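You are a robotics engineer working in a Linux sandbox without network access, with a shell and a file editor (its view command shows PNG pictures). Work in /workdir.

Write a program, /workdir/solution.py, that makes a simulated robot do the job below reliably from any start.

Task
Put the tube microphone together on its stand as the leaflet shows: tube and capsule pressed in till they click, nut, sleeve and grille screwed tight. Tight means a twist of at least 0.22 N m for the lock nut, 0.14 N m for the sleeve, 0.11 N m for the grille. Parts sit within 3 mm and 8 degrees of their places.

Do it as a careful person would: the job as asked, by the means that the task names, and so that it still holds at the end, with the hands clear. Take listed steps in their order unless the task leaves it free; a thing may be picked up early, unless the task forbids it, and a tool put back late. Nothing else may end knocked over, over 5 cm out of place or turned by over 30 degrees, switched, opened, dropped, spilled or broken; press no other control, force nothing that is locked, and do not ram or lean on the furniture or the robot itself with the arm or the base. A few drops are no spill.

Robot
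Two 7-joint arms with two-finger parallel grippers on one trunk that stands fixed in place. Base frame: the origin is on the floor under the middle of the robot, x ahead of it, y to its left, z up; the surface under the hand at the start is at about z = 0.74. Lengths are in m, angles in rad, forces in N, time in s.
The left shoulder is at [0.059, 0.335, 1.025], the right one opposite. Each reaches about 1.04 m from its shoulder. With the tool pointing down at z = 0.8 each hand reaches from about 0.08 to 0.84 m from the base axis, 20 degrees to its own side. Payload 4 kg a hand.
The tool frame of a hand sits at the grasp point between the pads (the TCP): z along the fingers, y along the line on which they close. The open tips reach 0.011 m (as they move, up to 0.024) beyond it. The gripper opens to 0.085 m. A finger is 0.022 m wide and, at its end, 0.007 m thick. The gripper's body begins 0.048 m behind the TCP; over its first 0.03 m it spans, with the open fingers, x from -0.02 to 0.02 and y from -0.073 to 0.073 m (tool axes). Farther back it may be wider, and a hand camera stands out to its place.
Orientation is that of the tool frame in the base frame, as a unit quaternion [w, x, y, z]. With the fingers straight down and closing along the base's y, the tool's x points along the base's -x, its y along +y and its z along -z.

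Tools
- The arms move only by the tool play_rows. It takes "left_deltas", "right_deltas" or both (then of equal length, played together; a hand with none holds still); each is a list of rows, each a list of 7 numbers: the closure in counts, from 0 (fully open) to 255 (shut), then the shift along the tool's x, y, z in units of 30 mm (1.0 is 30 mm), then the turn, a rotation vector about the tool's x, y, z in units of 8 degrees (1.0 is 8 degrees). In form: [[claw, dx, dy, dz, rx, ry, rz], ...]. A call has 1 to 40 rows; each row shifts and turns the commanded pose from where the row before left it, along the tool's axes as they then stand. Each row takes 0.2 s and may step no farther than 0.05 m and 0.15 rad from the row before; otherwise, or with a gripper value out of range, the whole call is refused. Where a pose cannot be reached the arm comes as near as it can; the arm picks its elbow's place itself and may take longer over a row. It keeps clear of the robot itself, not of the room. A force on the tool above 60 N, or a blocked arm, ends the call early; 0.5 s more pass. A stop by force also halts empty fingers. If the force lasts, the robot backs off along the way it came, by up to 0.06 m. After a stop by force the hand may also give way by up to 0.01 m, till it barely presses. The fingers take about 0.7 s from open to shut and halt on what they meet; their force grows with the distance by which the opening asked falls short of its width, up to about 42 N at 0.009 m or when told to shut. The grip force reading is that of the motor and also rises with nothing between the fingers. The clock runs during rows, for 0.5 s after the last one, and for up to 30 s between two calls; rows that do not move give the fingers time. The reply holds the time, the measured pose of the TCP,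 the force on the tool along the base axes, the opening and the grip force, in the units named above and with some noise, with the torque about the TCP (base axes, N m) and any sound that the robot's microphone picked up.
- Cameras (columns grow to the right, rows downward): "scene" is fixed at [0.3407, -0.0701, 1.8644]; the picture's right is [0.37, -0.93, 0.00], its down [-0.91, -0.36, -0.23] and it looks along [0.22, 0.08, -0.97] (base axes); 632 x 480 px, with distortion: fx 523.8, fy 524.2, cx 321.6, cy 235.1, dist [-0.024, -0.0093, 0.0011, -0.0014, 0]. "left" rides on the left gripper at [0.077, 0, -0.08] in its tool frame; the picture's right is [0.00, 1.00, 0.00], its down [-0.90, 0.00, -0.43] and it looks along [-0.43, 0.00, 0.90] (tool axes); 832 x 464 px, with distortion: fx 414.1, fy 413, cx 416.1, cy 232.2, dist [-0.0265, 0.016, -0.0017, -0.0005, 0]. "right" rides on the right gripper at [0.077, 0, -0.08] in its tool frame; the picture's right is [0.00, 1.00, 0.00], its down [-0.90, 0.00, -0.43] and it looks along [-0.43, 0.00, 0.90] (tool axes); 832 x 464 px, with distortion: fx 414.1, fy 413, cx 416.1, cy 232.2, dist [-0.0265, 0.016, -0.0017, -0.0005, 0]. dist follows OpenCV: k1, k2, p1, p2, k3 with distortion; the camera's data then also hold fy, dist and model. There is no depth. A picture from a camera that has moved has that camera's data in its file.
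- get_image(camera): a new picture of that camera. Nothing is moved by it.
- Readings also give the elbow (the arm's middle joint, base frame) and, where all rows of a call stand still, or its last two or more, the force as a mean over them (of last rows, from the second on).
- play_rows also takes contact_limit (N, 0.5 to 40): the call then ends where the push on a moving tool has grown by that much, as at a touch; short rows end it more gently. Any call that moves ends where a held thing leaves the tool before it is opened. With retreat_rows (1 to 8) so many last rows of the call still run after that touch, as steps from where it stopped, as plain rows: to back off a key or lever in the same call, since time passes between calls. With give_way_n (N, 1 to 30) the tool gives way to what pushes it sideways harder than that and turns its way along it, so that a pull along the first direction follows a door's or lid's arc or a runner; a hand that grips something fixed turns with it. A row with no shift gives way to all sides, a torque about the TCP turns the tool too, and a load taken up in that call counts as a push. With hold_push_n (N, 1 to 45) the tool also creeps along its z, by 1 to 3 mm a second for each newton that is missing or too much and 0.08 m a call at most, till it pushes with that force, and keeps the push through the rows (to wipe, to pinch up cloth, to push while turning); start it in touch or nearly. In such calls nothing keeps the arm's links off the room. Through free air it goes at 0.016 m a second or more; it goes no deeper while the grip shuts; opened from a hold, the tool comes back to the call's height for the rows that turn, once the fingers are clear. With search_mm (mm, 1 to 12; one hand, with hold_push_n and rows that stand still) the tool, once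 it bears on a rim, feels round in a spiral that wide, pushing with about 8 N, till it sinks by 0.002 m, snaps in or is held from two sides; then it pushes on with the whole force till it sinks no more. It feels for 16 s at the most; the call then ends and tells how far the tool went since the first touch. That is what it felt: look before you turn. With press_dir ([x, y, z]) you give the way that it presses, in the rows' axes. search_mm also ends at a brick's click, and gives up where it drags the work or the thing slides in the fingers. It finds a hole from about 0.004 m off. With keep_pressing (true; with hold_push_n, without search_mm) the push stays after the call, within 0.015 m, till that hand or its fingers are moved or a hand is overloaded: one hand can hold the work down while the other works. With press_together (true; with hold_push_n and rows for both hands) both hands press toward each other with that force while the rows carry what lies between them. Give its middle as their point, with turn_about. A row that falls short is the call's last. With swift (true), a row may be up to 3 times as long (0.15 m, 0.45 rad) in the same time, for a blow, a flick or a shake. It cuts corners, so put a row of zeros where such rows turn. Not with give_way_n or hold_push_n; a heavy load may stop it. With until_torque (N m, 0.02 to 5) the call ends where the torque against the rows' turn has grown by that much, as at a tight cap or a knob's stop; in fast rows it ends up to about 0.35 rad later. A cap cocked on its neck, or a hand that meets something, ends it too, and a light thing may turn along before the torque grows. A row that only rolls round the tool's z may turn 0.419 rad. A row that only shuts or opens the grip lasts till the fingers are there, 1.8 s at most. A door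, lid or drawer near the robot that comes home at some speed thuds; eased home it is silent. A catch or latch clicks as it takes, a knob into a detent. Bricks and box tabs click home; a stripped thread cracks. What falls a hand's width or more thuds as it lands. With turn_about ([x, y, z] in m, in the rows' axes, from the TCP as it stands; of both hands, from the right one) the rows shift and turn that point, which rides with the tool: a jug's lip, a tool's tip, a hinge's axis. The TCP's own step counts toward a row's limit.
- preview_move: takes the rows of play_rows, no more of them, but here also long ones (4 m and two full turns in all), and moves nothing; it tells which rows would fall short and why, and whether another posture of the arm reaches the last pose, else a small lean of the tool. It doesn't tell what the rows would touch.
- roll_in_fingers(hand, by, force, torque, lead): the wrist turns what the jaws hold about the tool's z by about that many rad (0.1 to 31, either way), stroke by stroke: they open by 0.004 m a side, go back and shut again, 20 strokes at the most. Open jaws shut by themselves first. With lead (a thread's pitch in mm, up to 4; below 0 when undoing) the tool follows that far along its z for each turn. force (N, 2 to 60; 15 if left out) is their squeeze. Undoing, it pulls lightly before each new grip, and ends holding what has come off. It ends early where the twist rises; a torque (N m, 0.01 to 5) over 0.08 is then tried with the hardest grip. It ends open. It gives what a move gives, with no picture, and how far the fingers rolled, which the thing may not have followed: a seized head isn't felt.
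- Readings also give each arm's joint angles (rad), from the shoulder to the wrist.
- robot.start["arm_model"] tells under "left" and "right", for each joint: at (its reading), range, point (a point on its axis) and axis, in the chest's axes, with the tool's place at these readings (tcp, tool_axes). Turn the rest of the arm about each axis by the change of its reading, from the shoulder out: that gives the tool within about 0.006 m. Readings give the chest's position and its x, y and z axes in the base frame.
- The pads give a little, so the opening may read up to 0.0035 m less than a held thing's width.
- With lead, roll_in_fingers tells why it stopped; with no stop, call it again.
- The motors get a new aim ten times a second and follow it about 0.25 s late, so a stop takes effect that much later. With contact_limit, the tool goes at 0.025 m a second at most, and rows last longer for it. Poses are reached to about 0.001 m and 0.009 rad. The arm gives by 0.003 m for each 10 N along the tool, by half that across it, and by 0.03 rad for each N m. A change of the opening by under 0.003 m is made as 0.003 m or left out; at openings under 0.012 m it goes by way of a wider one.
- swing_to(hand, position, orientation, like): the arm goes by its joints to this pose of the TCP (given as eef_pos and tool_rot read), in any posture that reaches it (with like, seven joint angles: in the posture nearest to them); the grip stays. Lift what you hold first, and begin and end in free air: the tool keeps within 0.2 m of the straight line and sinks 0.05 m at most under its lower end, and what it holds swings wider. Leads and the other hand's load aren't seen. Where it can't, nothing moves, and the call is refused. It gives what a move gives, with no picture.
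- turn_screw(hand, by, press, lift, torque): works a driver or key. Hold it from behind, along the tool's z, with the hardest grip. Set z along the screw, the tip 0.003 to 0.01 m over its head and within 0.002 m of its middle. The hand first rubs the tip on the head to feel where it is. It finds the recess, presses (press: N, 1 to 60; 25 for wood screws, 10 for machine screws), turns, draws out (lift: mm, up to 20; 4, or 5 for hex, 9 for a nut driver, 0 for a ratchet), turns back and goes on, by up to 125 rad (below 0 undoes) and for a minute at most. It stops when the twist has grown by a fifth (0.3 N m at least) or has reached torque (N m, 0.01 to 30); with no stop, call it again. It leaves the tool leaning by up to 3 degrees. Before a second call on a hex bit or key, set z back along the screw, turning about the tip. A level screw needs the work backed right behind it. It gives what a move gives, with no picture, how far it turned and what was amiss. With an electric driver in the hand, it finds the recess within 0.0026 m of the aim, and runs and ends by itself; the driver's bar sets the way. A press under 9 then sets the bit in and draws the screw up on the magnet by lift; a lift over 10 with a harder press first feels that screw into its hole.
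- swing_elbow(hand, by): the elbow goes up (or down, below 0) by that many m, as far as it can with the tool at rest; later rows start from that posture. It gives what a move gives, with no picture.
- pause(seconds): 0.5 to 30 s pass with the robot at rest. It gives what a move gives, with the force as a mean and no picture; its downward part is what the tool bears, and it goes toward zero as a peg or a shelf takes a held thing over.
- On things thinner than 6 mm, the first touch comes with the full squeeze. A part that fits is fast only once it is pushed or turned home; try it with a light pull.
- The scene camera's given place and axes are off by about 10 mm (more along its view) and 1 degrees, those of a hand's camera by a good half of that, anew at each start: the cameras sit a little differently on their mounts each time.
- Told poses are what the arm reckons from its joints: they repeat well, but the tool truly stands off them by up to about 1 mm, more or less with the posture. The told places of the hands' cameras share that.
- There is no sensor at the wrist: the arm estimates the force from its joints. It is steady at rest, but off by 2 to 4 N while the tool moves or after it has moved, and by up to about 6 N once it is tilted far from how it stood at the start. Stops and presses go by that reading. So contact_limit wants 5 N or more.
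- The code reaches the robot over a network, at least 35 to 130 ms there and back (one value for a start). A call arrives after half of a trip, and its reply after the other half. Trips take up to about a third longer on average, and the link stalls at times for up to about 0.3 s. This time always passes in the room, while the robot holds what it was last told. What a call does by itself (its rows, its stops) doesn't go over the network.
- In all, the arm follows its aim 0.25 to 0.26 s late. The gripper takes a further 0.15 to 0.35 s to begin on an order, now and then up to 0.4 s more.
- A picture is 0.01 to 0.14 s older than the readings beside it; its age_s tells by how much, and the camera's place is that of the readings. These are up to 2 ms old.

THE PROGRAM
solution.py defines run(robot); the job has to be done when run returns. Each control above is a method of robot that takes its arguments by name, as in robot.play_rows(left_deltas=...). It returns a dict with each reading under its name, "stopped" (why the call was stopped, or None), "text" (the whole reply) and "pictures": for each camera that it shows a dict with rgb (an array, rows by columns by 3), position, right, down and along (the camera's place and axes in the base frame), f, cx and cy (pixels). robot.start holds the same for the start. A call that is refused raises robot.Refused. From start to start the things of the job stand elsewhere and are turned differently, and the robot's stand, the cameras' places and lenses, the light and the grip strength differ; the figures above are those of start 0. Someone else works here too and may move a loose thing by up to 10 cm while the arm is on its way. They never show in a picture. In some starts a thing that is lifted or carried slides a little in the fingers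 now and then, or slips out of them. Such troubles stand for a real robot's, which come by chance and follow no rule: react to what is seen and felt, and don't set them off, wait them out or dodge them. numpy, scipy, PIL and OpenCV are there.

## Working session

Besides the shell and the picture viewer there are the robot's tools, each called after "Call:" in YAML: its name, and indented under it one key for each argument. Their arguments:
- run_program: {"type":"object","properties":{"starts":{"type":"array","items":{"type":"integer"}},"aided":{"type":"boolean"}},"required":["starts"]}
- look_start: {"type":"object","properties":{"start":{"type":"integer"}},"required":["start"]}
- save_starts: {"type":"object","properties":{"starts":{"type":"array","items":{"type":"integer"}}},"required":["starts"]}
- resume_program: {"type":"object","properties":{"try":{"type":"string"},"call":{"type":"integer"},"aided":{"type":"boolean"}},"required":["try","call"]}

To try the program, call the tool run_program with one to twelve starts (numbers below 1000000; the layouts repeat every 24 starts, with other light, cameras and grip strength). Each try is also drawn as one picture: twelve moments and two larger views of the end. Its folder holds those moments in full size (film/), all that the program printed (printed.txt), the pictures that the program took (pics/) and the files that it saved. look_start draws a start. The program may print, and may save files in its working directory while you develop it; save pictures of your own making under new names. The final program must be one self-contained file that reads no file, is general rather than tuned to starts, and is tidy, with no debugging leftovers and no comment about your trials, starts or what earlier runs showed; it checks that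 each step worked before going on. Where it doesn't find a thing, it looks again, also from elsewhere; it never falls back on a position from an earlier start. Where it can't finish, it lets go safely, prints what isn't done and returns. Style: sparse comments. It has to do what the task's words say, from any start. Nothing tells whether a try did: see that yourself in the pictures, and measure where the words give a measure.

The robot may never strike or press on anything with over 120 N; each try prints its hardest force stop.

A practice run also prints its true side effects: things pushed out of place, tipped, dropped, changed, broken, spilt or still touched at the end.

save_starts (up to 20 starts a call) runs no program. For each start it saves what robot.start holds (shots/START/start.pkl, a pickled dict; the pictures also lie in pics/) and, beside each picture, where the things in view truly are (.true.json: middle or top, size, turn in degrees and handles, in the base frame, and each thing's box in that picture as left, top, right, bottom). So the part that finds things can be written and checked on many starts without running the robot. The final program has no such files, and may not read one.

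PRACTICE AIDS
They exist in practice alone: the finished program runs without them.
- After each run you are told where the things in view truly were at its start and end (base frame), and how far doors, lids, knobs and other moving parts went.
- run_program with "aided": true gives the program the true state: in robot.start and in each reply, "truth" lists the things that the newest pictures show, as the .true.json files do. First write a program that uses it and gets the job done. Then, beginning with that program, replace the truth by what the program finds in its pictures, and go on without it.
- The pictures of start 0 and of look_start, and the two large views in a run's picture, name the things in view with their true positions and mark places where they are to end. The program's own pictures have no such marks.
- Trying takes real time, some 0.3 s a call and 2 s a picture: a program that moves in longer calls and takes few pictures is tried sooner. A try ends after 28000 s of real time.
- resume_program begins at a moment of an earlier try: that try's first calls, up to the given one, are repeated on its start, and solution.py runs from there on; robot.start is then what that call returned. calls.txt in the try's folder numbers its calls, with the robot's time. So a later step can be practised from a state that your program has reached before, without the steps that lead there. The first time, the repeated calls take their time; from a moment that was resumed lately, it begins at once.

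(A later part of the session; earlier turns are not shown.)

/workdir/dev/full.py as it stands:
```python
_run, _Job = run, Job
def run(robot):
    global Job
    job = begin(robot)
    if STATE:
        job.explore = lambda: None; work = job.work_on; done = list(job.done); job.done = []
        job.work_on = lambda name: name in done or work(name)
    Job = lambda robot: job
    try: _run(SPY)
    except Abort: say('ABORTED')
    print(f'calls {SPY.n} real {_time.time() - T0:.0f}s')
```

```bash
cd /workdir && wc -l src/*.py dev/wrap.py dev/full.py dev/build.py && cat src/10_geom.py src/20_shapes.py
```

```text
   130 src/10_geom.py
   178 src/20_shapes.py
   246 src/30_vision.py
   146 src/35_find.py
   374 src/40_arm.py
   333 src/50_plan.py
   257 src/55_scout.py
   423 src/60_job.py
   134 dev/wrap.py
    11 dev/full.py
     9 dev/build.py
  2241 total
"""Puts the tube microphone together on its stand, in the order of the leaflet."""
import collections
import contextlib
import copy
import itertools

import cv2
import numpy as np
from scipy.spatial.transform import Rotation

MM = 0.001
DEG = np.pi / 180
TABLE = 0.74
HANDS = ("left", "right")
X, Y, Z = np.eye(3)


class Trouble(Exception):
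    """A step did not go as planned."""


# ---------------------------------------------------------------- geometry

def norm(v):
    return np.linalg.norm(v, axis=-1)


def unit(v):
    v = np.asarray(v, float)
    return v / np.maximum(norm(v)[..., None], 1e-12)


def turn(vector):
    return Rotation.from_rotvec(vector).as_matrix()


def turn_of(matrix):
    return Rotation.from_matrix(matrix).as_rotvec()


def frame(place=(0, 0, 0), axes=np.eye(3)):
    pose = np.eye(4)
    pose[:3, :3], pose[:3, 3] = axes, place
    return pose


def spin(axis, angle):
    return frame(axes=turn(axis * angle))


def inv(pose):
    return frame(-pose[:3, :3].T @ pose[:3, 3], pose[:3, :3].T)


def apply(pose, points):
    return np.asarray(points) @ pose[:3, :3].T + pose[:3, 3]


def shifted(pose, by):
    return frame(pose[:3, 3] + by, pose[:3, :3])


def apart(a, b):
    """Distance and angle between two poses."""
    return norm(a[:3, 3] - b[:3, 3]), norm(turn_of(a[:3, :3].T @ b[:3, :3]))


def nudge(step):
    return frame(step[:3], turn(step[3:]))


def part_way(a, b, share):
    change = inv(a) @ b
    return a @ nudge(share * np.r_[change[:3, 3], turn_of(change[:3, :3])])


def heading(v):
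    return np.arctan2(v[1], v[0])


class Solids:
    """Boxes and cylinders; a row holds the middle, the axes, the half sizes and whether it is round."""

    def __init__(self, rows=()):
        self.rows = np.reshape(rows, (-1, 16))
        self.middle, self.half = self.rows[:, :3], self.rows[:, 12:15]
        self.axes, self.round = self.rows[:, 3:12].reshape(-1, 3, 3), self.rows[:, 15] > 0

    @staticmethod
    def one(pose, half, is_round=False):
        return Solids(np.r_[pose[:3, 3], pose[:3, :3].ravel(), half, is_round])

    def __add__(self, other):
        return Solids(np.vstack([self.rows, other.rows]))

    def at(self, pose):
        return Solids(np.c_[apply(pose, self.middle), (pose[:3, :3] @ self.axes).reshape(-1, 9), self.rows[:, 12:]])

    def local(self, points):
        return (points[None] - self.middle[:, None]) @ self.axes

    def distance(self, points):
        flat = points.reshape(-1, 3)
        best = np.full(len(flat), 1.0)
        for middle, axes, half, is_round in zip(self.middle, self.axes, self.half, self.round):
            q = np.abs((flat - middle) @ axes)
            if is_round:
                q[:, 0], q[:, 1] = np.hypot(q[:, 0], q[:, 1]), -1
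            q -= half
            out = np.maximum(q, 0)
            deep = np.minimum(np.maximum(np.maximum(q[:, 0], q[:, 1]), q[:, 2]), 0)
            best = np.minimum(best, np.sqrt(np.einsum("ij,ij->i", out, out)) + deep)
        return best.reshape(points.shape[:-1])

    def hide(self, points, eye, grow=0.0):
        """Which points have a solid between them and the eye."""
        if not len(self.rows) or not len(points):
            return np.zeros(len(points), bool)
        start = self.local(points)
        way = self.local(eye[None]) - start + 1e-12
        half = np.maximum(self.half + grow, 1e-5)[:, None]
        t0, t1 = (-half - start) / way, (half - start) / way
        enter, leave = np.minimum(t0, t1).max(2), np.maximum(t0, t1).min(2)
        a, b = (way[..., :2] ** 2).sum(2), (way * start)[..., :2].sum(2)
        root = b * b - a * ((start[..., :2] ** 2).sum(2) - half[..., 0] ** 2)
        width = np.sqrt(np.maximum(root, 0))
        enter = np.where(self.round[:, None], np.maximum(enter, (-b - width) / a), enter)
        leave = np.where(self.round[:, None], np.minimum(leave, (-b + width) / a), leave)
        return (np.maximum(enter, 0) < np.minimum(leave, 1)).any(0)


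# ---------------------------------------------------------------- shapes of the things (sizes in mm)

class Shape:
    """Sharp edges, curved skin, coloured spots and solids of a thing in its own frame."""

    def __init__(self, step=2.0, contrast=1.0):
        self.step, self.contrast = step, contrast
        self.edges, self.skin, self.spots = np.zeros((0, 6)), np.zeros((0, 6)), np.zeros((0, 7))
        self.solids, self.hull = Solids(), Solids()

    def _add(self, name, points, ways, at, *extra):
        rows = np.c_[apply(at, points.reshape(-1, 3) * MM), ways.reshape(-1, 3) @ at[:3, :3].T]
        rows = np.c_[rows, np.tile(extra, (len(rows), 1))]
        setattr(self, name, np.vstack([getattr(self, name), rows]))
        return self

    def join(self, other, at):
        for name in ("edges", "skin", "spots"):
            rows = getattr(other, name)
            rows = np.c_[apply(at, rows[:, :3]), rows[:, 3:6] @ at[:3, :3].T, rows[:, 6:]]
            setattr(self, name, np.vstack([getattr(self, name), rows]))
        self.solids += other.solids.at(at)
        self.hull += other.hull.at(at)
        return self

    def squeezed(self, way, share):
        """The shape pressed together along a direction."""
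        shape, change = Shape(self.step, self.contrast), np.eye(3) - (1 - min(share, 1)) * np.outer(way, way)
        shape.edges, shape.skin = (np.c_[rows[:, :3] @ change, rows[:, 3:]] for rows in (self.edges, self.skin))
        shape.solids = self.solids
        return shape

    def _along(self, a, b, step=None):
        a, b = np.array(a, float), np.array(b, float)
        count = max(1, round(norm(b - a) / (step or self.step)))
        return a + (np.arange(count)[:, None] + 0.5) / count * (b - a)

    def _round(self, count):
        angle = np.arange(count) * 2 * np.pi / count
        return np.c_[np.cos(angle), np.sin(angle), np.zeros(count)]

    def solid(self, middle, half, is_round=False, at=np.eye(4), opaque=True):
        piece = Solids.one(at @ frame(np.array(middle) * MM), np.array(half) * MM, is_round)
        self.hull += piece
        if opaque:
            self.solids += piece
        return self

    def circle(self, r, z, at=np.eye(4)):
        out = self._round(max(12, round(2 * np.pi * r / self.step)))
        return self._add("edges", out * r + Z * z, np.cross(Z, out), at)

    def line(self, *corners, at=np.eye(4)):
        for a, b in zip(corners, corners[1:]):
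            points = self._along(a, b)
            self._add("edges", points, np.tile(unit(np.subtract(b, a)), (len(points), 1)), at)
        return self

    def rectangle(self, x0, x1, y, z, at=np.eye(4)):
        return self.line((x0, -y, z), (x1, -y, z), (x1, y, z), (x0, y, z), (x0, -y, z), at=at)

    def turned(self, *profile, at=np.eye(4), colour=None, outline=True):
        """The surface swept by a profile of (r, z) points that runs with the outside to its right."""
        for a, b in zip(profile, profile[1:]):
            dr, dz = unit(np.subtract(b, a))
            for r, z in self._along(a, b) if outline and abs(dz) > 0.05 else ():
                out = self._round(60)
                self._add("skin", out * r + Z * z, out * dz - Z * dr, at)
            for r, z in self._along(a, b, 2 * self.step) if colour is not None else ():
                out = self._round(max(4, round(np.pi * r / self.step)))
                self._add("spots", out * r + Z * z, out * dz - Z * dr, at, colour)
        return self

    def rod(self, r, z0, z1, at=np.eye(4), colour=None, rims=(0, 1), opaque=True):
        for k in rims:
            self.circle(r, (z0, z1)[k], at)
        self.turned((r, z0), (r, z1), at=at, colour=colour)
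        return self.solid((0, 0, (z0 + z1) / 2), (r, r, (z1 - z0) / 2), True, at, opaque)

    def face(self, r0, r1, z, colour, at=np.eye(4)):
        """A flat ring; it faces up where r0 > r1."""
        return self.turned((r0, z), (r1, z), at=at, colour=colour)

    def block(self, x0, x1, y, z0, z1, at=np.eye(4), colour=None):
        self.rectangle(x0, x1, y, z0, at).rectangle(x0, x1, y, z1, at)
        for a, b in itertools.product((x0, x1), (-y, y)):
            self.line((a, b, z0), (a, b, z1), at=at)
        if colour is not None:
            for a in self._along([x0], [x1], 2 * self.step)[:, 0]:
                points = self._along((a, -y, z1), (a, y, z1), 2 * self.step)
                self._add("spots", points, np.tile(Z, (len(points), 1)), at, colour)
        return self.solid(((x0 + x1) / 2, 0, (z0 + z1) / 2), ((x1 - x0) / 2, y, (z1 - z0) / 2), at=at)

    def star(self, outer, inner, half):
        """Cords that zigzag between six outer and six inner points, each given as (r, z)."""
        corners = [turn(Z * k * 30 * DEG) @ np.insert((inner, outer)[k % 2], 1, 0) for k in range(13)]
        for a, b in zip(corners, corners[1:]):
            aside = unit(np.cross(Z, b - a)) * half
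            self.line(a + aside, b + aside).line(a - aside, b - aside)
        return self

    def bend(self, r, z, radius, first, last, at=np.eye(4), colour=None):
        """A rounded rim: an arc about (r, z), swept round the axis."""
        angle = np.linspace(first, last, round((last - first) / 9) + 1) * DEG
        count = max(24, round(2 * np.pi * (r + radius) / self.step))
        out = self._round(count)
        for k, a in enumerate(angle):
            normal = (out * np.cos(a) + Z * np.sin(a)) @ turn(Z * k * 2.4)
            self._add("skin", (out * r + Z * z) @ turn(Z * k * 2.4) + normal * radius, normal, at)
        profile = np.c_[r + radius * np.cos(angle), z + radius * np.sin(angle)][::5]
        return self.turned(*profile, at=at, colour=colour, outline=False)


def beside(x):
    return frame((x * MM, 0, 0))


BLACK, GREY, BRASS, TEAL, RED, WOOD, PALE, BARE = range(8)
POST, SOCKET, DISC = 65, -61, 13
SCREEN = frame((0, 0, 0.1657), turn(Y * 90 * DEG))
BOARD = spin(Y, -63 * DEG)

SHAPES = {
    "base": Shape(2.5).rod(89.8, 1.5, 9.3, beside(DISC))
    .turned((86, 12), (0, 16), at=beside(DISC), colour=BLACK, outline=False)
    .solid((DISC, 0, 6), (87.5, 87.5, 6), True).solid((DISC, 0, 8), (84, 84, 8), True, opaque=False)
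    .rod(15.1, 16.2, 24.6).rod(6.15, 25, 33.7, rims=(1,))
    .rod(10, 14.5, 36, beside(POST)).block(POST - 5, POST + 5, 5, 36, 45.4).rod(3.6, 45.4, 56, beside(POST), rims=(1,))
    .block(SOCKET - 7.7, SOCKET + 7.7, 11.7, 15.3, 39).rectangle(SOCKET - 3.6, SOCKET + 3.6, 6.7, 39),
    "ring": Shape(1.5).rod(14.35, 0.4, 8.9, colour=RED).circle(7.4, 9.8).circle(7.4, 0.2)
    .face(14, 7.4, 10, RED).face(7.4, 14, 0, RED).solid((0, 0, 5), (13, 13, 5), True),
    "mount": Shape().rod(26.8, 0, 25.2, colour=BLACK).circle(25.2, 25.2).face(26, 0, 25.2, BLACK).face(0, 26, 0, BLACK)
    .bend(41.8, 2.7, 2.8, -180, 180, colour=BLACK).solid((0, 0, 4.5), (45, 45, 4.5), True, opaque=False)
    .block(POST - 12.7, POST + 12.7, 12.8, 0, 11.5, colour=BLACK).rectangle(POST - 5.9, POST + 5.9, 5.9, 11.5)
    .rectangle(POST - 5.9, POST + 5.9, 5.9, 0).block(41, POST - 12.7, 6.7, 0, 11.5)
    .star((42.1, 5.4), (27.9, 12.1), 1.13),
    "nut": Shape(1.5).rod(13.9, 0.5, 16, rims=(0,)).circle(13.05, 17.7).face(12, 0, 17.7, PALE)
    .solid((0, 0, 16.5), (13, 13, 1.2), True),
    "body": Shape().rod(23.05, 1.55, 29.45).rod(23.05, 29.45, 33.1, colour=BLACK, rims=(1,))
    .rod(23.05, 33.1, 35.55, rims=(1,)).rod(19.6, 37.2, 43.5, colour=BRASS).circle(18.15, 45.5)
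    .circle(6.85, 45.5).face(18, 7, 46, BRASS).solid((0, 0, 22.7), (17.5, 17.5, 22.7), True),
    "tube": Shape(1.2, 0.55).rod(5.2, 0, 14, rims=(), opaque=False).rod(10.45, 9, 43.2, rims=(0,), opaque=False)
    .rod(6.05, 14.6, 38.6, colour=GREY, rims=()).rod(8.9, 14.15, 15.1, rims=()).rod(8.9, 38.15, 39.1, rims=())
    .circle(8.9, 14.65).circle(8.9, 38.6).turned((10, 44.8), (7.9, 51.7), colour=GREY).circle(10, 44.8).circle(7.9, 51.7)
    .solid((0, 0, 45.8), (9.4, 9.4, 1), True).solid((0, 0, 48.2), (7.9, 7.9, 3.5), True)
    .solid((0, 0, 51), (7, 7, 6), True, opaque=False),
    "sleeve": Shape().rod(22.95, 0.1, 76.95, colour=TEAL).circle(20.3, 0).rod(19.8, 78.2, 84.2, colour=BRASS, rims=(0,))
    .circle(18.2, 86).circle(4.85, 86).face(18, 5, 86, BRASS).solid((0, 0, 82), (17.5, 17.5, 4), True),
    "capsule": Shape(1.2).rod(3.7, 0.5, 6, rims=(0,)).rod(11.95, 7.95, 19.65, colour=BRASS)
    .rod(11.95, 19.65, 22.4, rims=(1,)).rod(11.95, 22.4, 27.6, colour=BRASS, rims=(1,)).circle(10.9, 29).circle(9.77, 29)
    .face(4, 11, 6, BRASS).face(11, 0, 29, BRASS).solid((0, 0, 17.5), (10.6, 10.6, 11.5), True),
    "grille": Shape().rod(23, 0.1, 12.2).circle(20.3, 0.1).rod(22.7, 12.2, 39.7, colour=GREY, rims=())
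    .bend(4.5, 39.7, 18.2, 0, 90, colour=GREY).solid((0, 0, 46), (17, 17, 7), True)
    .solid((0, 0, 50), (14, 14, 8), True, opaque=False),
    "filter": Shape(3).block(-3, 3, 6.1, 0, 41).rod(6.2, 41, 120, colour=BLACK, rims=(0,))
    .bend(42.9, 0, 4.1, -180, 180, SCREEN).face(40, 0, 0, BLACK, SCREEN).face(0, 40, 0, BLACK, SCREEN)
    .solid((0, 0, 0), (44, 44, 1), True, SCREEN).solid((0, 0, 0), (47, 47, 4), True, SCREEN, opaque=False),
    "holder": Shape(4).block(-175, 35, 35, 0, 24, colour=WOOD).circle(6.8, 24, beside(-148))
    .circle(4.7, 24, beside(-85)),
    "leaflet": Shape(8).block(0, 297, 210, -4, 0, BOARD, PALE).solid((148.5, 0, -86), (148.5, 210, 86), at=BOARD),
}


def fingertip(width):
    """How far the tips reach beyond the TCP at an opening."""
    return 0.05715 * np.sqrt(1 - ((width / 2 - 0.005) / 0.05715) ** 2) - 0.0322


def pads(width):
    """The edges of the finger pads in the tool frame."""
    shape, tip = Shape(1.5), fingertip(width) / MM
    for side in (1, -1):
        inner, outer, root = side * (width / MM / 2 + 0.3), side * (width / MM / 2 + 6.7), tip - 37.5
        shape.line((11, outer, tip - 16), (11, outer, tip - 5)).line((11, inner, root), (11, outer, root))
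        shape.line((-11, inner, root + 3), (-11, inner, tip - 5)).line((-6, inner, tip), (6, inner, tip))
    return shape
```

```bash
cd /workdir && cat src/30_vision.py src/35_find.py
```

```text
# ---------------------------------------------------------------- seeing

def lookup(image, uv):
    uv = np.asarray(uv, np.float32)
    flat = uv.reshape(-1, 2)
    padded = np.zeros(((len(flat) // 1000 + 1) * 1000, 2), np.float32)
    padded[:len(flat)] = flat
    values = cv2.remap(image, padded.reshape(-1, 1000, 2), None, cv2.INTER_LINEAR)
    return values.reshape(len(padded), -1)[:len(flat)].reshape(uv.shape[:-1] + image.shape[2:])


def blur(image, sigma):
    return cv2.GaussianBlur(image, (0, 0), sigma)


def gradients(image):
    gx, gy = (cv2.Sobel(image, cv2.CV_32F, k, 1 - k, scale=1 / 8) for k in (1, 0))
    return (gx * gx).mean(2), (gy * gy).mean(2), (gx * gy).mean(2)


def doubled(normal):
    return np.c_[normal[:, 0] ** 2 - normal[:, 1] ** 2, 2 * normal[:, 0] * normal[:, 1]]


def ramp(value, low, high):
    return np.clip((value - low) / (high - low), 0, 1)


def paints(rgb, table):
    """How much each pixel looks like each of the colours, going by its ratio to the table's."""
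    ratio = np.log((rgb + 4) / (table + 4))
    light, red, yellow = ratio.mean(2), ratio[..., 0] - ratio[..., 1], ratio[..., 1] - ratio[..., 2]
    plain = ramp(np.abs(red), 0.2, 0.12) * ramp(yellow, 0.3, 0.15)
    cool, glare = ramp(red + 2 * yellow, -0.06, -0.13), ramp(light, 0.3, 0.45)
    maps = {
        BLACK: plain * ramp(light, -0.45, -0.7),
        GREY: plain * np.maximum(ramp(light, -0.35, -0.6), cool) * ramp(light, -1.7, -1.3),
        BRASS: np.maximum(ramp(yellow, 0.25, 0.45) * ramp(red, 0.45, 0.3), glare * 0.7),
        TEAL: ramp(red, -0.15, -0.28),
        RED: ramp(red, 0.3, 0.45),
        WOOD: ramp(np.abs(red - 0.21), 0.12, 0.07) * ramp(np.abs(yellow - 0.22), 0.16, 0.1) * ramp(light, -1, -0.7),
        PALE: np.maximum(plain * cool * ramp(light, -0.9, -0.6), glare),
        BARE: ramp(np.hypot(red, yellow), 0.08, 0.04) * ramp(light, -0.9, -0.6) * (1 - glare),
    }
    return [(255 * maps[colour]).astype(np.uint8) for colour in sorted(maps)]


class View:
    """A picture with its camera's pose and maps of its sharp edges and its colours."""

    def __init__(self, picture, mount=np.eye(4), blockers=Solids(), table=None):
        axes = np.array([picture["right"], picture["down"], picture["along"]]).T
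        self.told = frame(picture["position"], turn(turn_of(axes)))
        self.tool, self.mount, self.blockers, self.table = self.told @ inv(CAMERA), mount, blockers, table
        self.focal = np.array([picture["f"], picture.get("fy", picture["f"])])
        self.centre = np.array([picture["cx"], picture["cy"]])
        self.lens = np.array(picture.get("dist", np.zeros(5)), float)
        self.rgb = blur(picture["rgb"].astype(np.float32), 0.7)
        self.size = np.array(self.rgb.shape[1::-1])
        xx, yy, xy = gradients(self.rgb)
        broad = gradients(blur(self.rgb, 2.5))
        self.noise = max(float(np.median(np.sqrt(xx + yy))), 0.3)
        sharp = np.maximum(np.sqrt(xx + yy) - np.sqrt(broad[0] + broad[1]), 0)
        self.edgy = sharp ** 2 / (sharp ** 2 + (2 * self.noise + 0.6) ** 2)
        # Edge directions as doubled angles, so that light-dark and dark-light count alike.
        self.field = np.dstack([xx - yy, 2 * xy]) * (self.edgy / (xx + yy + 1e-6))[..., None]
        self.blurred, self.paints = {0: self.field}, None

    @property
    def pose(self):
        return self.told @ self.mount

    def soft_field(self, sigma):
        if sigma not in self.blurred:
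            soft = blur(self.field, sigma) * np.hypot(1, sigma / 1.2).astype(np.float32)
            self.blurred[sigma] = soft / np.maximum(norm(soft), 1)[..., None]
        return self.blurred[sigma]

    def table_colour(self):
        points = table_points(0.02, TABLE)
        return np.median(lookup(self.rgb, self.pixels(points[self.visible(points, Solids(), Solids())])), 0)

    def looks_like(self, colour, points):
        self.paints = self.paints or paints(self.rgb, self.table)
        return lookup(self.paints[colour], self.pixels(points)) / np.float32(255)

    def pixels(self, points):
        q = apply(inv(self.pose), points)
        a, b = (q[..., k] / np.maximum(q[..., 2], 1e-3) for k in (0, 1))
        k1, k2, p1, p2 = self.lens[:4]
        rr = np.minimum(a * a + b * b, 2)
        gain = 1 + k1 * rr + k2 * rr * rr
        return np.stack([a * gain + 2 * p1 * a * b + p2 * (rr + 2 * a * a),
                         b * gain + p1 * (rr + 2 * b * b) + 2 * p2 * a * b], -1) * self.focal + self.centre

    def inside(self, uv, border=4):
        return ((uv > border) & (uv < self.size - border)).all(-1)

    def visible(self, points, own, others, margin=-0.2 * MM):
        eye = self.pose[:3, 3]
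        keep = np.flatnonzero(self.inside(self.pixels(points)))
        for solids, grow in ((own, -0.4 * MM), (self.blockers, 1.0 * MM), (others, margin)):
            keep = keep[~solids.hide(points[keep], eye, grow)]
        return keep

    def outline(self, shape, pose, others=Solids()):
        """Visible edge points of a shape: place, pixel, normal in the picture and pixels moved per metre."""
        eye = apply(inv(pose), self.pose[:3, 3])
        sight = unit(shape.edges[:, :3] - eye)
        across = np.cross(shape.edges[:, 3:], sight)
        grazed = np.abs((unit(shape.skin[:, :3] - eye) * shape.skin[:, 3:]).sum(1)) < 0.055
        rows = np.vstack([np.c_[shape.edges[:, :3], unit(across)][norm(across) > 0.15], shape.skin[grazed]])
        points = apply(pose, rows[:, :3])
        keep = self.visible(points, shape.solids.at(pose), others)
        keep = keep[np.argsort(keep * 0.618 % 1)]
        uv, cell = self.pixels(points[keep]), max(shape.step * MM * self.focal[0] / norm(eye), 1.5)
        once = np.unique(np.round(uv / cell) @ (1, 4096), return_index=True)[1]  # edges that coincide count once
        keep, uv = keep[once], uv[once]
        points, normal = points[keep], rows[keep, 3:] @ pose[:3, :3].T
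        slope = np.stack([self.pixels(points + 1e-5 * axis) - uv for axis in (X, Y, Z)], 1) / 1e-5
        run = np.einsum("ni,nik->nk", np.cross(normal, points - self.pose[:3, 3]), slope)
        return points, uv, unit(run[:, ::-1] * [1, -1]), slope

    def nearest_edges(self, uv, normal, reach):
        """Signed distance in pixels to the likeliest edge along each normal, and how much it counts."""
        steps = np.arange(-np.ceil(reach * 2) - 3, np.ceil(reach * 2) + 4) / 2
        line = uv[:, None] + steps[:, None] * normal[:, None]
        side = normal[:, None, ::-1] * [1, -1]
        profile = sum(lookup(self.rgb, line + k * side) for k in (-1, 0, 1)) / 3
        rise = np.sqrt(((profile[:, 2:] - profile[:, :-2]) ** 2).mean(2))
        before, here, after = rise[:, :-2], rise[:, 1:-1], rise[:, 2:]
        where = steps[2:-2] + 0.25 * (before - after) / np.minimum(before - 2 * here + after, -1e-6)
        agree = np.maximum((lookup(self.field, line[:, 2:-2]) * doubled(normal)[:, None]).sum(2), 0) ** 2
        agree *= (here >= before) & (here > after)
        best = (agree * np.sqrt(here) * np.exp(-(steps[2:-2] / reach) ** 2)).argmax(1)
        rows = np.arange(len(uv))
        return np.clip(where[rows, best], -reach - 1, reach + 1), agree[rows, best]


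def edge_terms(view, shape, pose, others, reach):
    """Edge misfits of a shape in a view, their weights, the points, and how a point's shift changes its misfit."""
    points, uv, normal, slope = view.outline(shape, pose, others)
    misfit, weight = view.nearest_edges(uv, normal, reach)
    weight = weight / (1 + (misfit / (0.6 * reach)) ** 2) ** 2
    return misfit, weight, points, np.einsum("nik,nk->ni", slope, normal)


def levers(points, pull, about):
    """Change of each misfit for a shift along, and a turn about, the axes of a frame."""
    return np.c_[pull @ about[:3, :3], np.cross(points - about[:3, 3], pull) @ about[:3, :3]]


def refine(shape, pose, views, spread, about=None, others=Solids(), reaches=(3, 2, 2, 1.5, 1.5)):
    """Fits a pose to the edges. spread tells how far it may be off along and about the axes of a frame."""
    about = frame(pose[:3, 3]) if about is None else about
    spread = np.asarray(spread, float)
    first, step, support = inv(about) @ pose, np.zeros(6), 0.0
    for reach in reaches:
        terms = [edge_terms(view, shape, pose, others, reach) for view in views]
        misfit, weight, points, pull = (np.concatenate(column) for column in zip(*terms))
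        lever = levers(points, pull, about @ frame(step[:3] * spread[:3])) * spread
        step += np.linalg.solve((lever.T * weight) @ lever + np.eye(6), (lever.T * weight) @ misfit - step)
        pose = about @ nudge(step * spread) @ first
        support = weight.sum() / (len(weight) + 10) / shape.contrast
    return pose, support


def grid(reach, step, axes=(X, Y)):
    line = np.arange(-round(reach / step), round(reach / step) + 1) * step
    return np.array(list(itertools.product(line, repeat=len(axes)))) @ np.array(axes)


def sample(count, most):
    """At most so many evenly spread indices, and how many each stands for."""
    return np.linspace(0, count - 1, min(most, count)).astype(int), max(count / most, 1)


def edge_scores(view, shape, pose, shifts, others, sigma, most=160):
    """For each shift of the pose, how well the picture's edges agree with the shape's, summed; and their count."""
    points, _, normal, _ = view.outline(shape, pose, others)
    pick, share = sample(len(points), most)
    found = lookup(view.soft_field(sigma), view.pixels(points[pick] + shifts[:, None]))
    return np.einsum("snk,nk->s", found, doubled(normal[pick])) * share, len(points)


def peaks(shape, poses, views, shifts, others=Solids(), sigma=1.5, most=160, count=3):
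    """The best few of the poses with their shifts, each some way from the others, and their scores."""
    scores = []
    for pose in poses:
        sums, counts = zip(*(edge_scores(view, shape, pose, shifts, others, sigma, most) for view in views))
        scores.append(sum(sums) / (sum(counts) + 10))
    scores, found = np.array(scores), []
    while len(found) < count and scores.max() > -1:
        k, j = np.unravel_index(scores.argmax(), scores.shape)
        found.append((shifted(poses[k], shifts[j]), scores[k, j]))
        scores[:, norm(shifts - shifts[j]) < 2.1 * MM] = -1
    return found


def seek(*arguments, **options):
    return peaks(*arguments, **options, count=1)[0]


def turned_about(pose, point, angles):
    return [frame(point) @ spin(Z, angle) @ frame(-point) @ pose for angle in angles]


def calibrate(views, base):
    """How a hand's camera truly sits, from its views of the open fingers and of the stand base.

    Also gives the base's pose, and how well it fits in all the views and in the last.
    """
    shape, fingers = SHAPES["base"], pads(OPEN)
    views, bare = ([copy.copy(view) for view in views] for _ in range(2))
    for view in bare:
        view.blockers = Solids()
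    shifts = (grid(16 * MM, 1.6 * MM)[:, None] + grid(28 * MM, 2 * MM, (Z,))).reshape(-1, 3)
    scores = sum(edge_scores(view, fingers, view.tool, -shifts @ view.pose[:3, :3].T, Solids(), 3)[0] for view in bare)
    mount = views[0].mount @ frame(shifts[scores.argmax()])
    spread = np.r_[0.02, 0.02, 0.001, 2e-4, 2e-4, 0.2, 0.008, 0.008, 0.008, 0.012, 0.012, 0.012]
    for k, reach in enumerate((8, 5, 0, 8, 6, 4, 3, 2, 2, 1.5, 1.5)):
        for view in views + bare:
            view.mount = mount
        if not reach:
            base = seek(shape, [base], views, grid(0.036, 0.002), sigma=4)[0]
            middle = apply(base, X * DISC * MM)
            base = seek(shape, turned_about(base, middle, np.arange(120) * 3 * DEG), views, grid(0.002, 0.002),
                        sigma=3, most=600)[0]
            continue
        normal = np.eye(12)
        right = np.r_[0, 0, TABLE - base[2, 3], np.cross(base[:3, 2], Z)[:2], 0, -mount[:3, 3], -turn_of(mount[:3, :3])]
        right, supports = right / spread, []
        for view, thing, pose in [(v, fingers, v.tool) for v in bare] + [(v, shape, base) for v in views if k > 1]:
            misfit, weight, points, pull = edge_terms(view, thing, pose, Solids(), reach)
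            if thing is shape:
                supports.append((weight.sum(), len(weight) + 3))
            else:
                weight = weight / len(views)
            lever = np.c_[levers(points, pull, frame(base[:3, 3])) * (thing is shape), -levers(points, pull, view.pose)]
            lever *= spread
            normal, right = normal + (lever.T * weight) @ lever, right + (lever.T * weight) @ misfit
        step = np.linalg.solve(normal, right) * spread
        base, mount = frame(base[:3, 3] + step[:3], turn(step[3:6]) @ base[:3, :3]), mount @ nudge(step[6:])
    agreeing, count = np.transpose(supports)
    return mount, base, agreeing.sum() / count.sum(), agreeing[-1] / count[-1]


# ---------------------------------------------------------------- finding things on the table

def table_points(step, height):
    x, y = np.meshgrid(np.arange(0.27, 1.0, step), np.arange(-0.47, 0.68, step), indexing="ij")
    return np.stack([x, y, np.full_like(x, height)], -1).reshape(-1, 3)


def blobs(colour, radius, height, views, screens, count=4):
    """The places on the table where the views agree best on a patch of a colour."""
    step = float(np.clip(radius / 3, 0.004, 0.012))
    points = table_points(step, TABLE + height)
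    found = [view.looks_like(colour, points) for view in views]
    live = np.flatnonzero(np.max(found, 0) > 0.3)
    total, seen = np.zeros(len(points)), np.full(len(points), 0.3)
    for view, values in zip(views, found):
        eye = view.pose[:3, 3]
        behind = eye + (points[live] - eye) * (eye[2] - TABLE) / (eye[2] - TABLE - height)
        keep = live[view.visible(behind, Solids(), screens, 5 * MM)]
        total[keep] += values[keep]
        seen[keep] += 1
    evidence = blur(((total / seen) ** 2).reshape(len(np.unique(points[:, 0])), -1), 0.6 * radius / step).ravel()
    places = []
    while len(places) < count and evidence.max() > 0.02:
        places.append(points[evidence.argmax()])
        evidence[norm(points - places[-1]) < 1.5 * radius + 0.01] = 0
    return places


def colour_scores(view, shape, pose, shifts, others, most=120):
    """For each shift of the pose, how many of the shape's visible spots have their colour; and their count."""
    spots = shape.spots[dot(unit(apply(inv(pose), view.pose[:3, 3]) - shape.spots[:, :3]), shape.spots[:, 3:6]) > 0.25]
    pick, share = sample(len(spots), most)
    spots = spots[pick]
    points = apply(pose, spots[:, :3])
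    keep = view.visible(points, shape.solids.at(pose), others)
    total = np.zeros(len(shifts))
    for colour in np.unique(spots[keep, 6]):
        total += view.looks_like(int(colour), points[keep][spots[keep, 6] == colour] + shifts[:, None]).sum(1)
    return total * share, len(keep) * share


def colour_match(shape, pose, views, others, shifts=np.zeros((1, 3))):
    sums, counts = zip(*(colour_scores(view, shape, pose, shifts, others) for view in views))
    return (sum(sums) + 1) / (sum(counts) + 4)


def absent(shape, pose, views, others):
    """Whether the views have a thing's place in plain sight, without its colours."""
    sums, counts = zip(*(colour_scores(view, shape, pose, np.zeros((1, 3)), others) for view in views))
    return sum(counts) > 20 and sum(sums)[0] < 0.3 * sum(counts)


def extent(shape):
    """The middle of a shape and how far it reaches from there."""
    points = np.vstack([shape.edges, shape.skin])[:, :3]
    middle = (points.min(0) + points.max(0)) / 2
    return middle, norm(points - middle).max()


def yaws(pose, point, reach, step):
    return turned_about(pose, point, grid(reach, step, [[1.0]])[:, 0]) if reach else [pose]


class Sighting:
    """A pose of a thing, and how well the edges and the colours in the pictures agree with it."""

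    def __init__(self, pose, support, colour):
        self.pose, self.support, self.colour = pose, support, colour
        self.credible = support * colour > 0.07


def best_of(sightings):
    return max(sightings, key=lambda sighting: sighting.support * sighting.colour)


def settle(shape, pose, views, others, swing, reach=5 * MM, tilt=1e-4, rise=2e-4, count=3):
    """Fits a thing that rests near a pose."""
    (middle, size), sightings = extent(shape), []
    spread = (0.004, 0.004, rise, tilt, tilt, 0.08 if swing else 1e-4)
    poses = yaws(pose, apply(pose, middle), swing, min(4 * MM / size, 7 * DEG))
    for pose, _ in peaks(shape, poses, views, grid(reach, max(reach / 8, MM)), others, max(reach / (4 * MM), 1.5), count=count):
        pose, support = refine(shape, pose, views, spread, frame(apply(pose, middle)), others, (4, 3, 2, 1.5, 1.5))
        sightings.append(Sighting(pose, support, colour_match(shape, pose, views, others)[0]))
    return best_of(sightings)


def tube_way_round(pose, view):
    """The lying tube's pose, shifted and turned end for end so that pins, plate and dome are where the view has them."""
    axis, middle = pose[:3, 2], apply(pose, Z * 26 * MM)
    sight = unit(view.pose[:3, 3] - middle)
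    if abs(dot(sight, axis)) > 0.5:
        return pose
    along, across = np.arange(-24, 76.1, 0.5), np.arange(-12, 12.1, 0.5)
    points = pose[:3, 3] + (along[:, None, None] * axis + across[:, None] * unit(np.cross(axis, sight))) * MM
    colours = np.log(lookup(view.rgb, view.pixels(points)) + 4)
    grey, core = colours.mean(2), abs(across) <= 5
    streaks = cv2.GaussianBlur(grey, (0, 0), sigmaX=0.5, sigmaY=3)
    streaks = abs(np.roll(streaks, 2, 1) + np.roll(streaks, -2, 1) - 2 * streaks)
    lines = sum(abs(np.gradient(np.gradient(grey, axis=k), axis=k)) for k in (0, 1))
    blue, light = np.median((colours[..., 2] - colours[..., 0])[:, core], 1), np.percentile(grey[:, core], 30, axis=1)
    pins, glass = np.log(np.median(streaks[:, core], 1) + 0.004), np.log(lines[:, abs(abs(across) - 8.8) < 1.8].mean(1) + 1e-4)
    # Each cue is greater over the first stretch of the tube than over the second (mm from the ends of the pins).
    cues = ((6 * blue, (1, 9), (-9, -1)), (6 * blue, (43, 51), (54, 62)), (light, (8, 13.5), (15.5, 21)),
            (light, (52.5, 56), (46, 51)), (light, (39.5, 44), (33, 38)), (light, (1, 13), (46, 51)),
            (0.4 * pins, (1, 9), (-9, -2)), (0.7 * glass, (46, 52), (1, 7)))

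    def likeness(guess):
        way, shift = guess
        at = along[::way] - shift
        return sum(cue[(at >= a) & (at <= b)].mean() - cue[(at >= c) & (at <= d)].mean() for cue, (a, b), (c, d) in cues)

    way, shift = max(itertools.product((1, -1), np.arange(-11, 11.1, 0.5)), key=likeness)
    return turned_about(pose, middle, [np.pi * (way < 0)])[0] @ frame(Z * shift * MM)


def hunt(shape, rests, views, others, hulls, colour, patch):
    """Looks all over the table for a thing in one of its rest poses; rests pairs each with whether its turn counts."""
    middle, size = extent(shape)
    height = np.mean([apply(rest, shape.spots[:, :3])[:, 2] for rest, _ in rests])
    found, core = [Sighting(None, 0, 0)], (shape.spots[::5, :3] + middle) / 2
    for place in blobs(colour, patch, min(height, 0.03), views, others):
        near = [view for view in views if view.inside(view.pixels(place), -40)] or views
        for rest, turns in rests:
            centred = shifted(rest, np.r_[place[:2] - apply(rest, middle)[:2], TABLE])
            tried = []
            for pose in turned_about(centred, place, ROUND if turns else [0]):
                for reach in (0.6 * size, 0.15 * size):
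                    shifts = grid(reach, reach / 4)
                    match = colour_match(shape, pose, near, others, shifts)
                    pose = shifted(pose, shifts[(match - 0.2 * norm(shifts)).argmax()])
                tried.append((match.max(), pose))
            best = max(match for match, _ in tried)
            if best < max(0.3, 0.7 * best_of(found).colour):
                continue
            step, scored = 0.02 * size + 0.5 * MM, []
            for match, pose in tried:
                if match > 0.8 * best:
                    poses = yaws(pose, apply(pose, middle), 5 * DEG if turns and size > 0.05 else 0, 5 * DEG)
                    pose, score = seek(shape, poses, near, grid((12 if size > 0.2 else 6) * step, step), others, 1.5 + 10 * size)
                    scored.append((score * match, pose))
            scored.sort(key=lambda row: -row[0])
            sightings = [settle(shape, pose, near, others, 7 * DEG * turns, count=1) for _, pose in scored[:3]]
            found += [sighting for sighting in sightings if hulls.distance(apply(sighting.pose, core)).min() > 0]
    return best_of(found)
```

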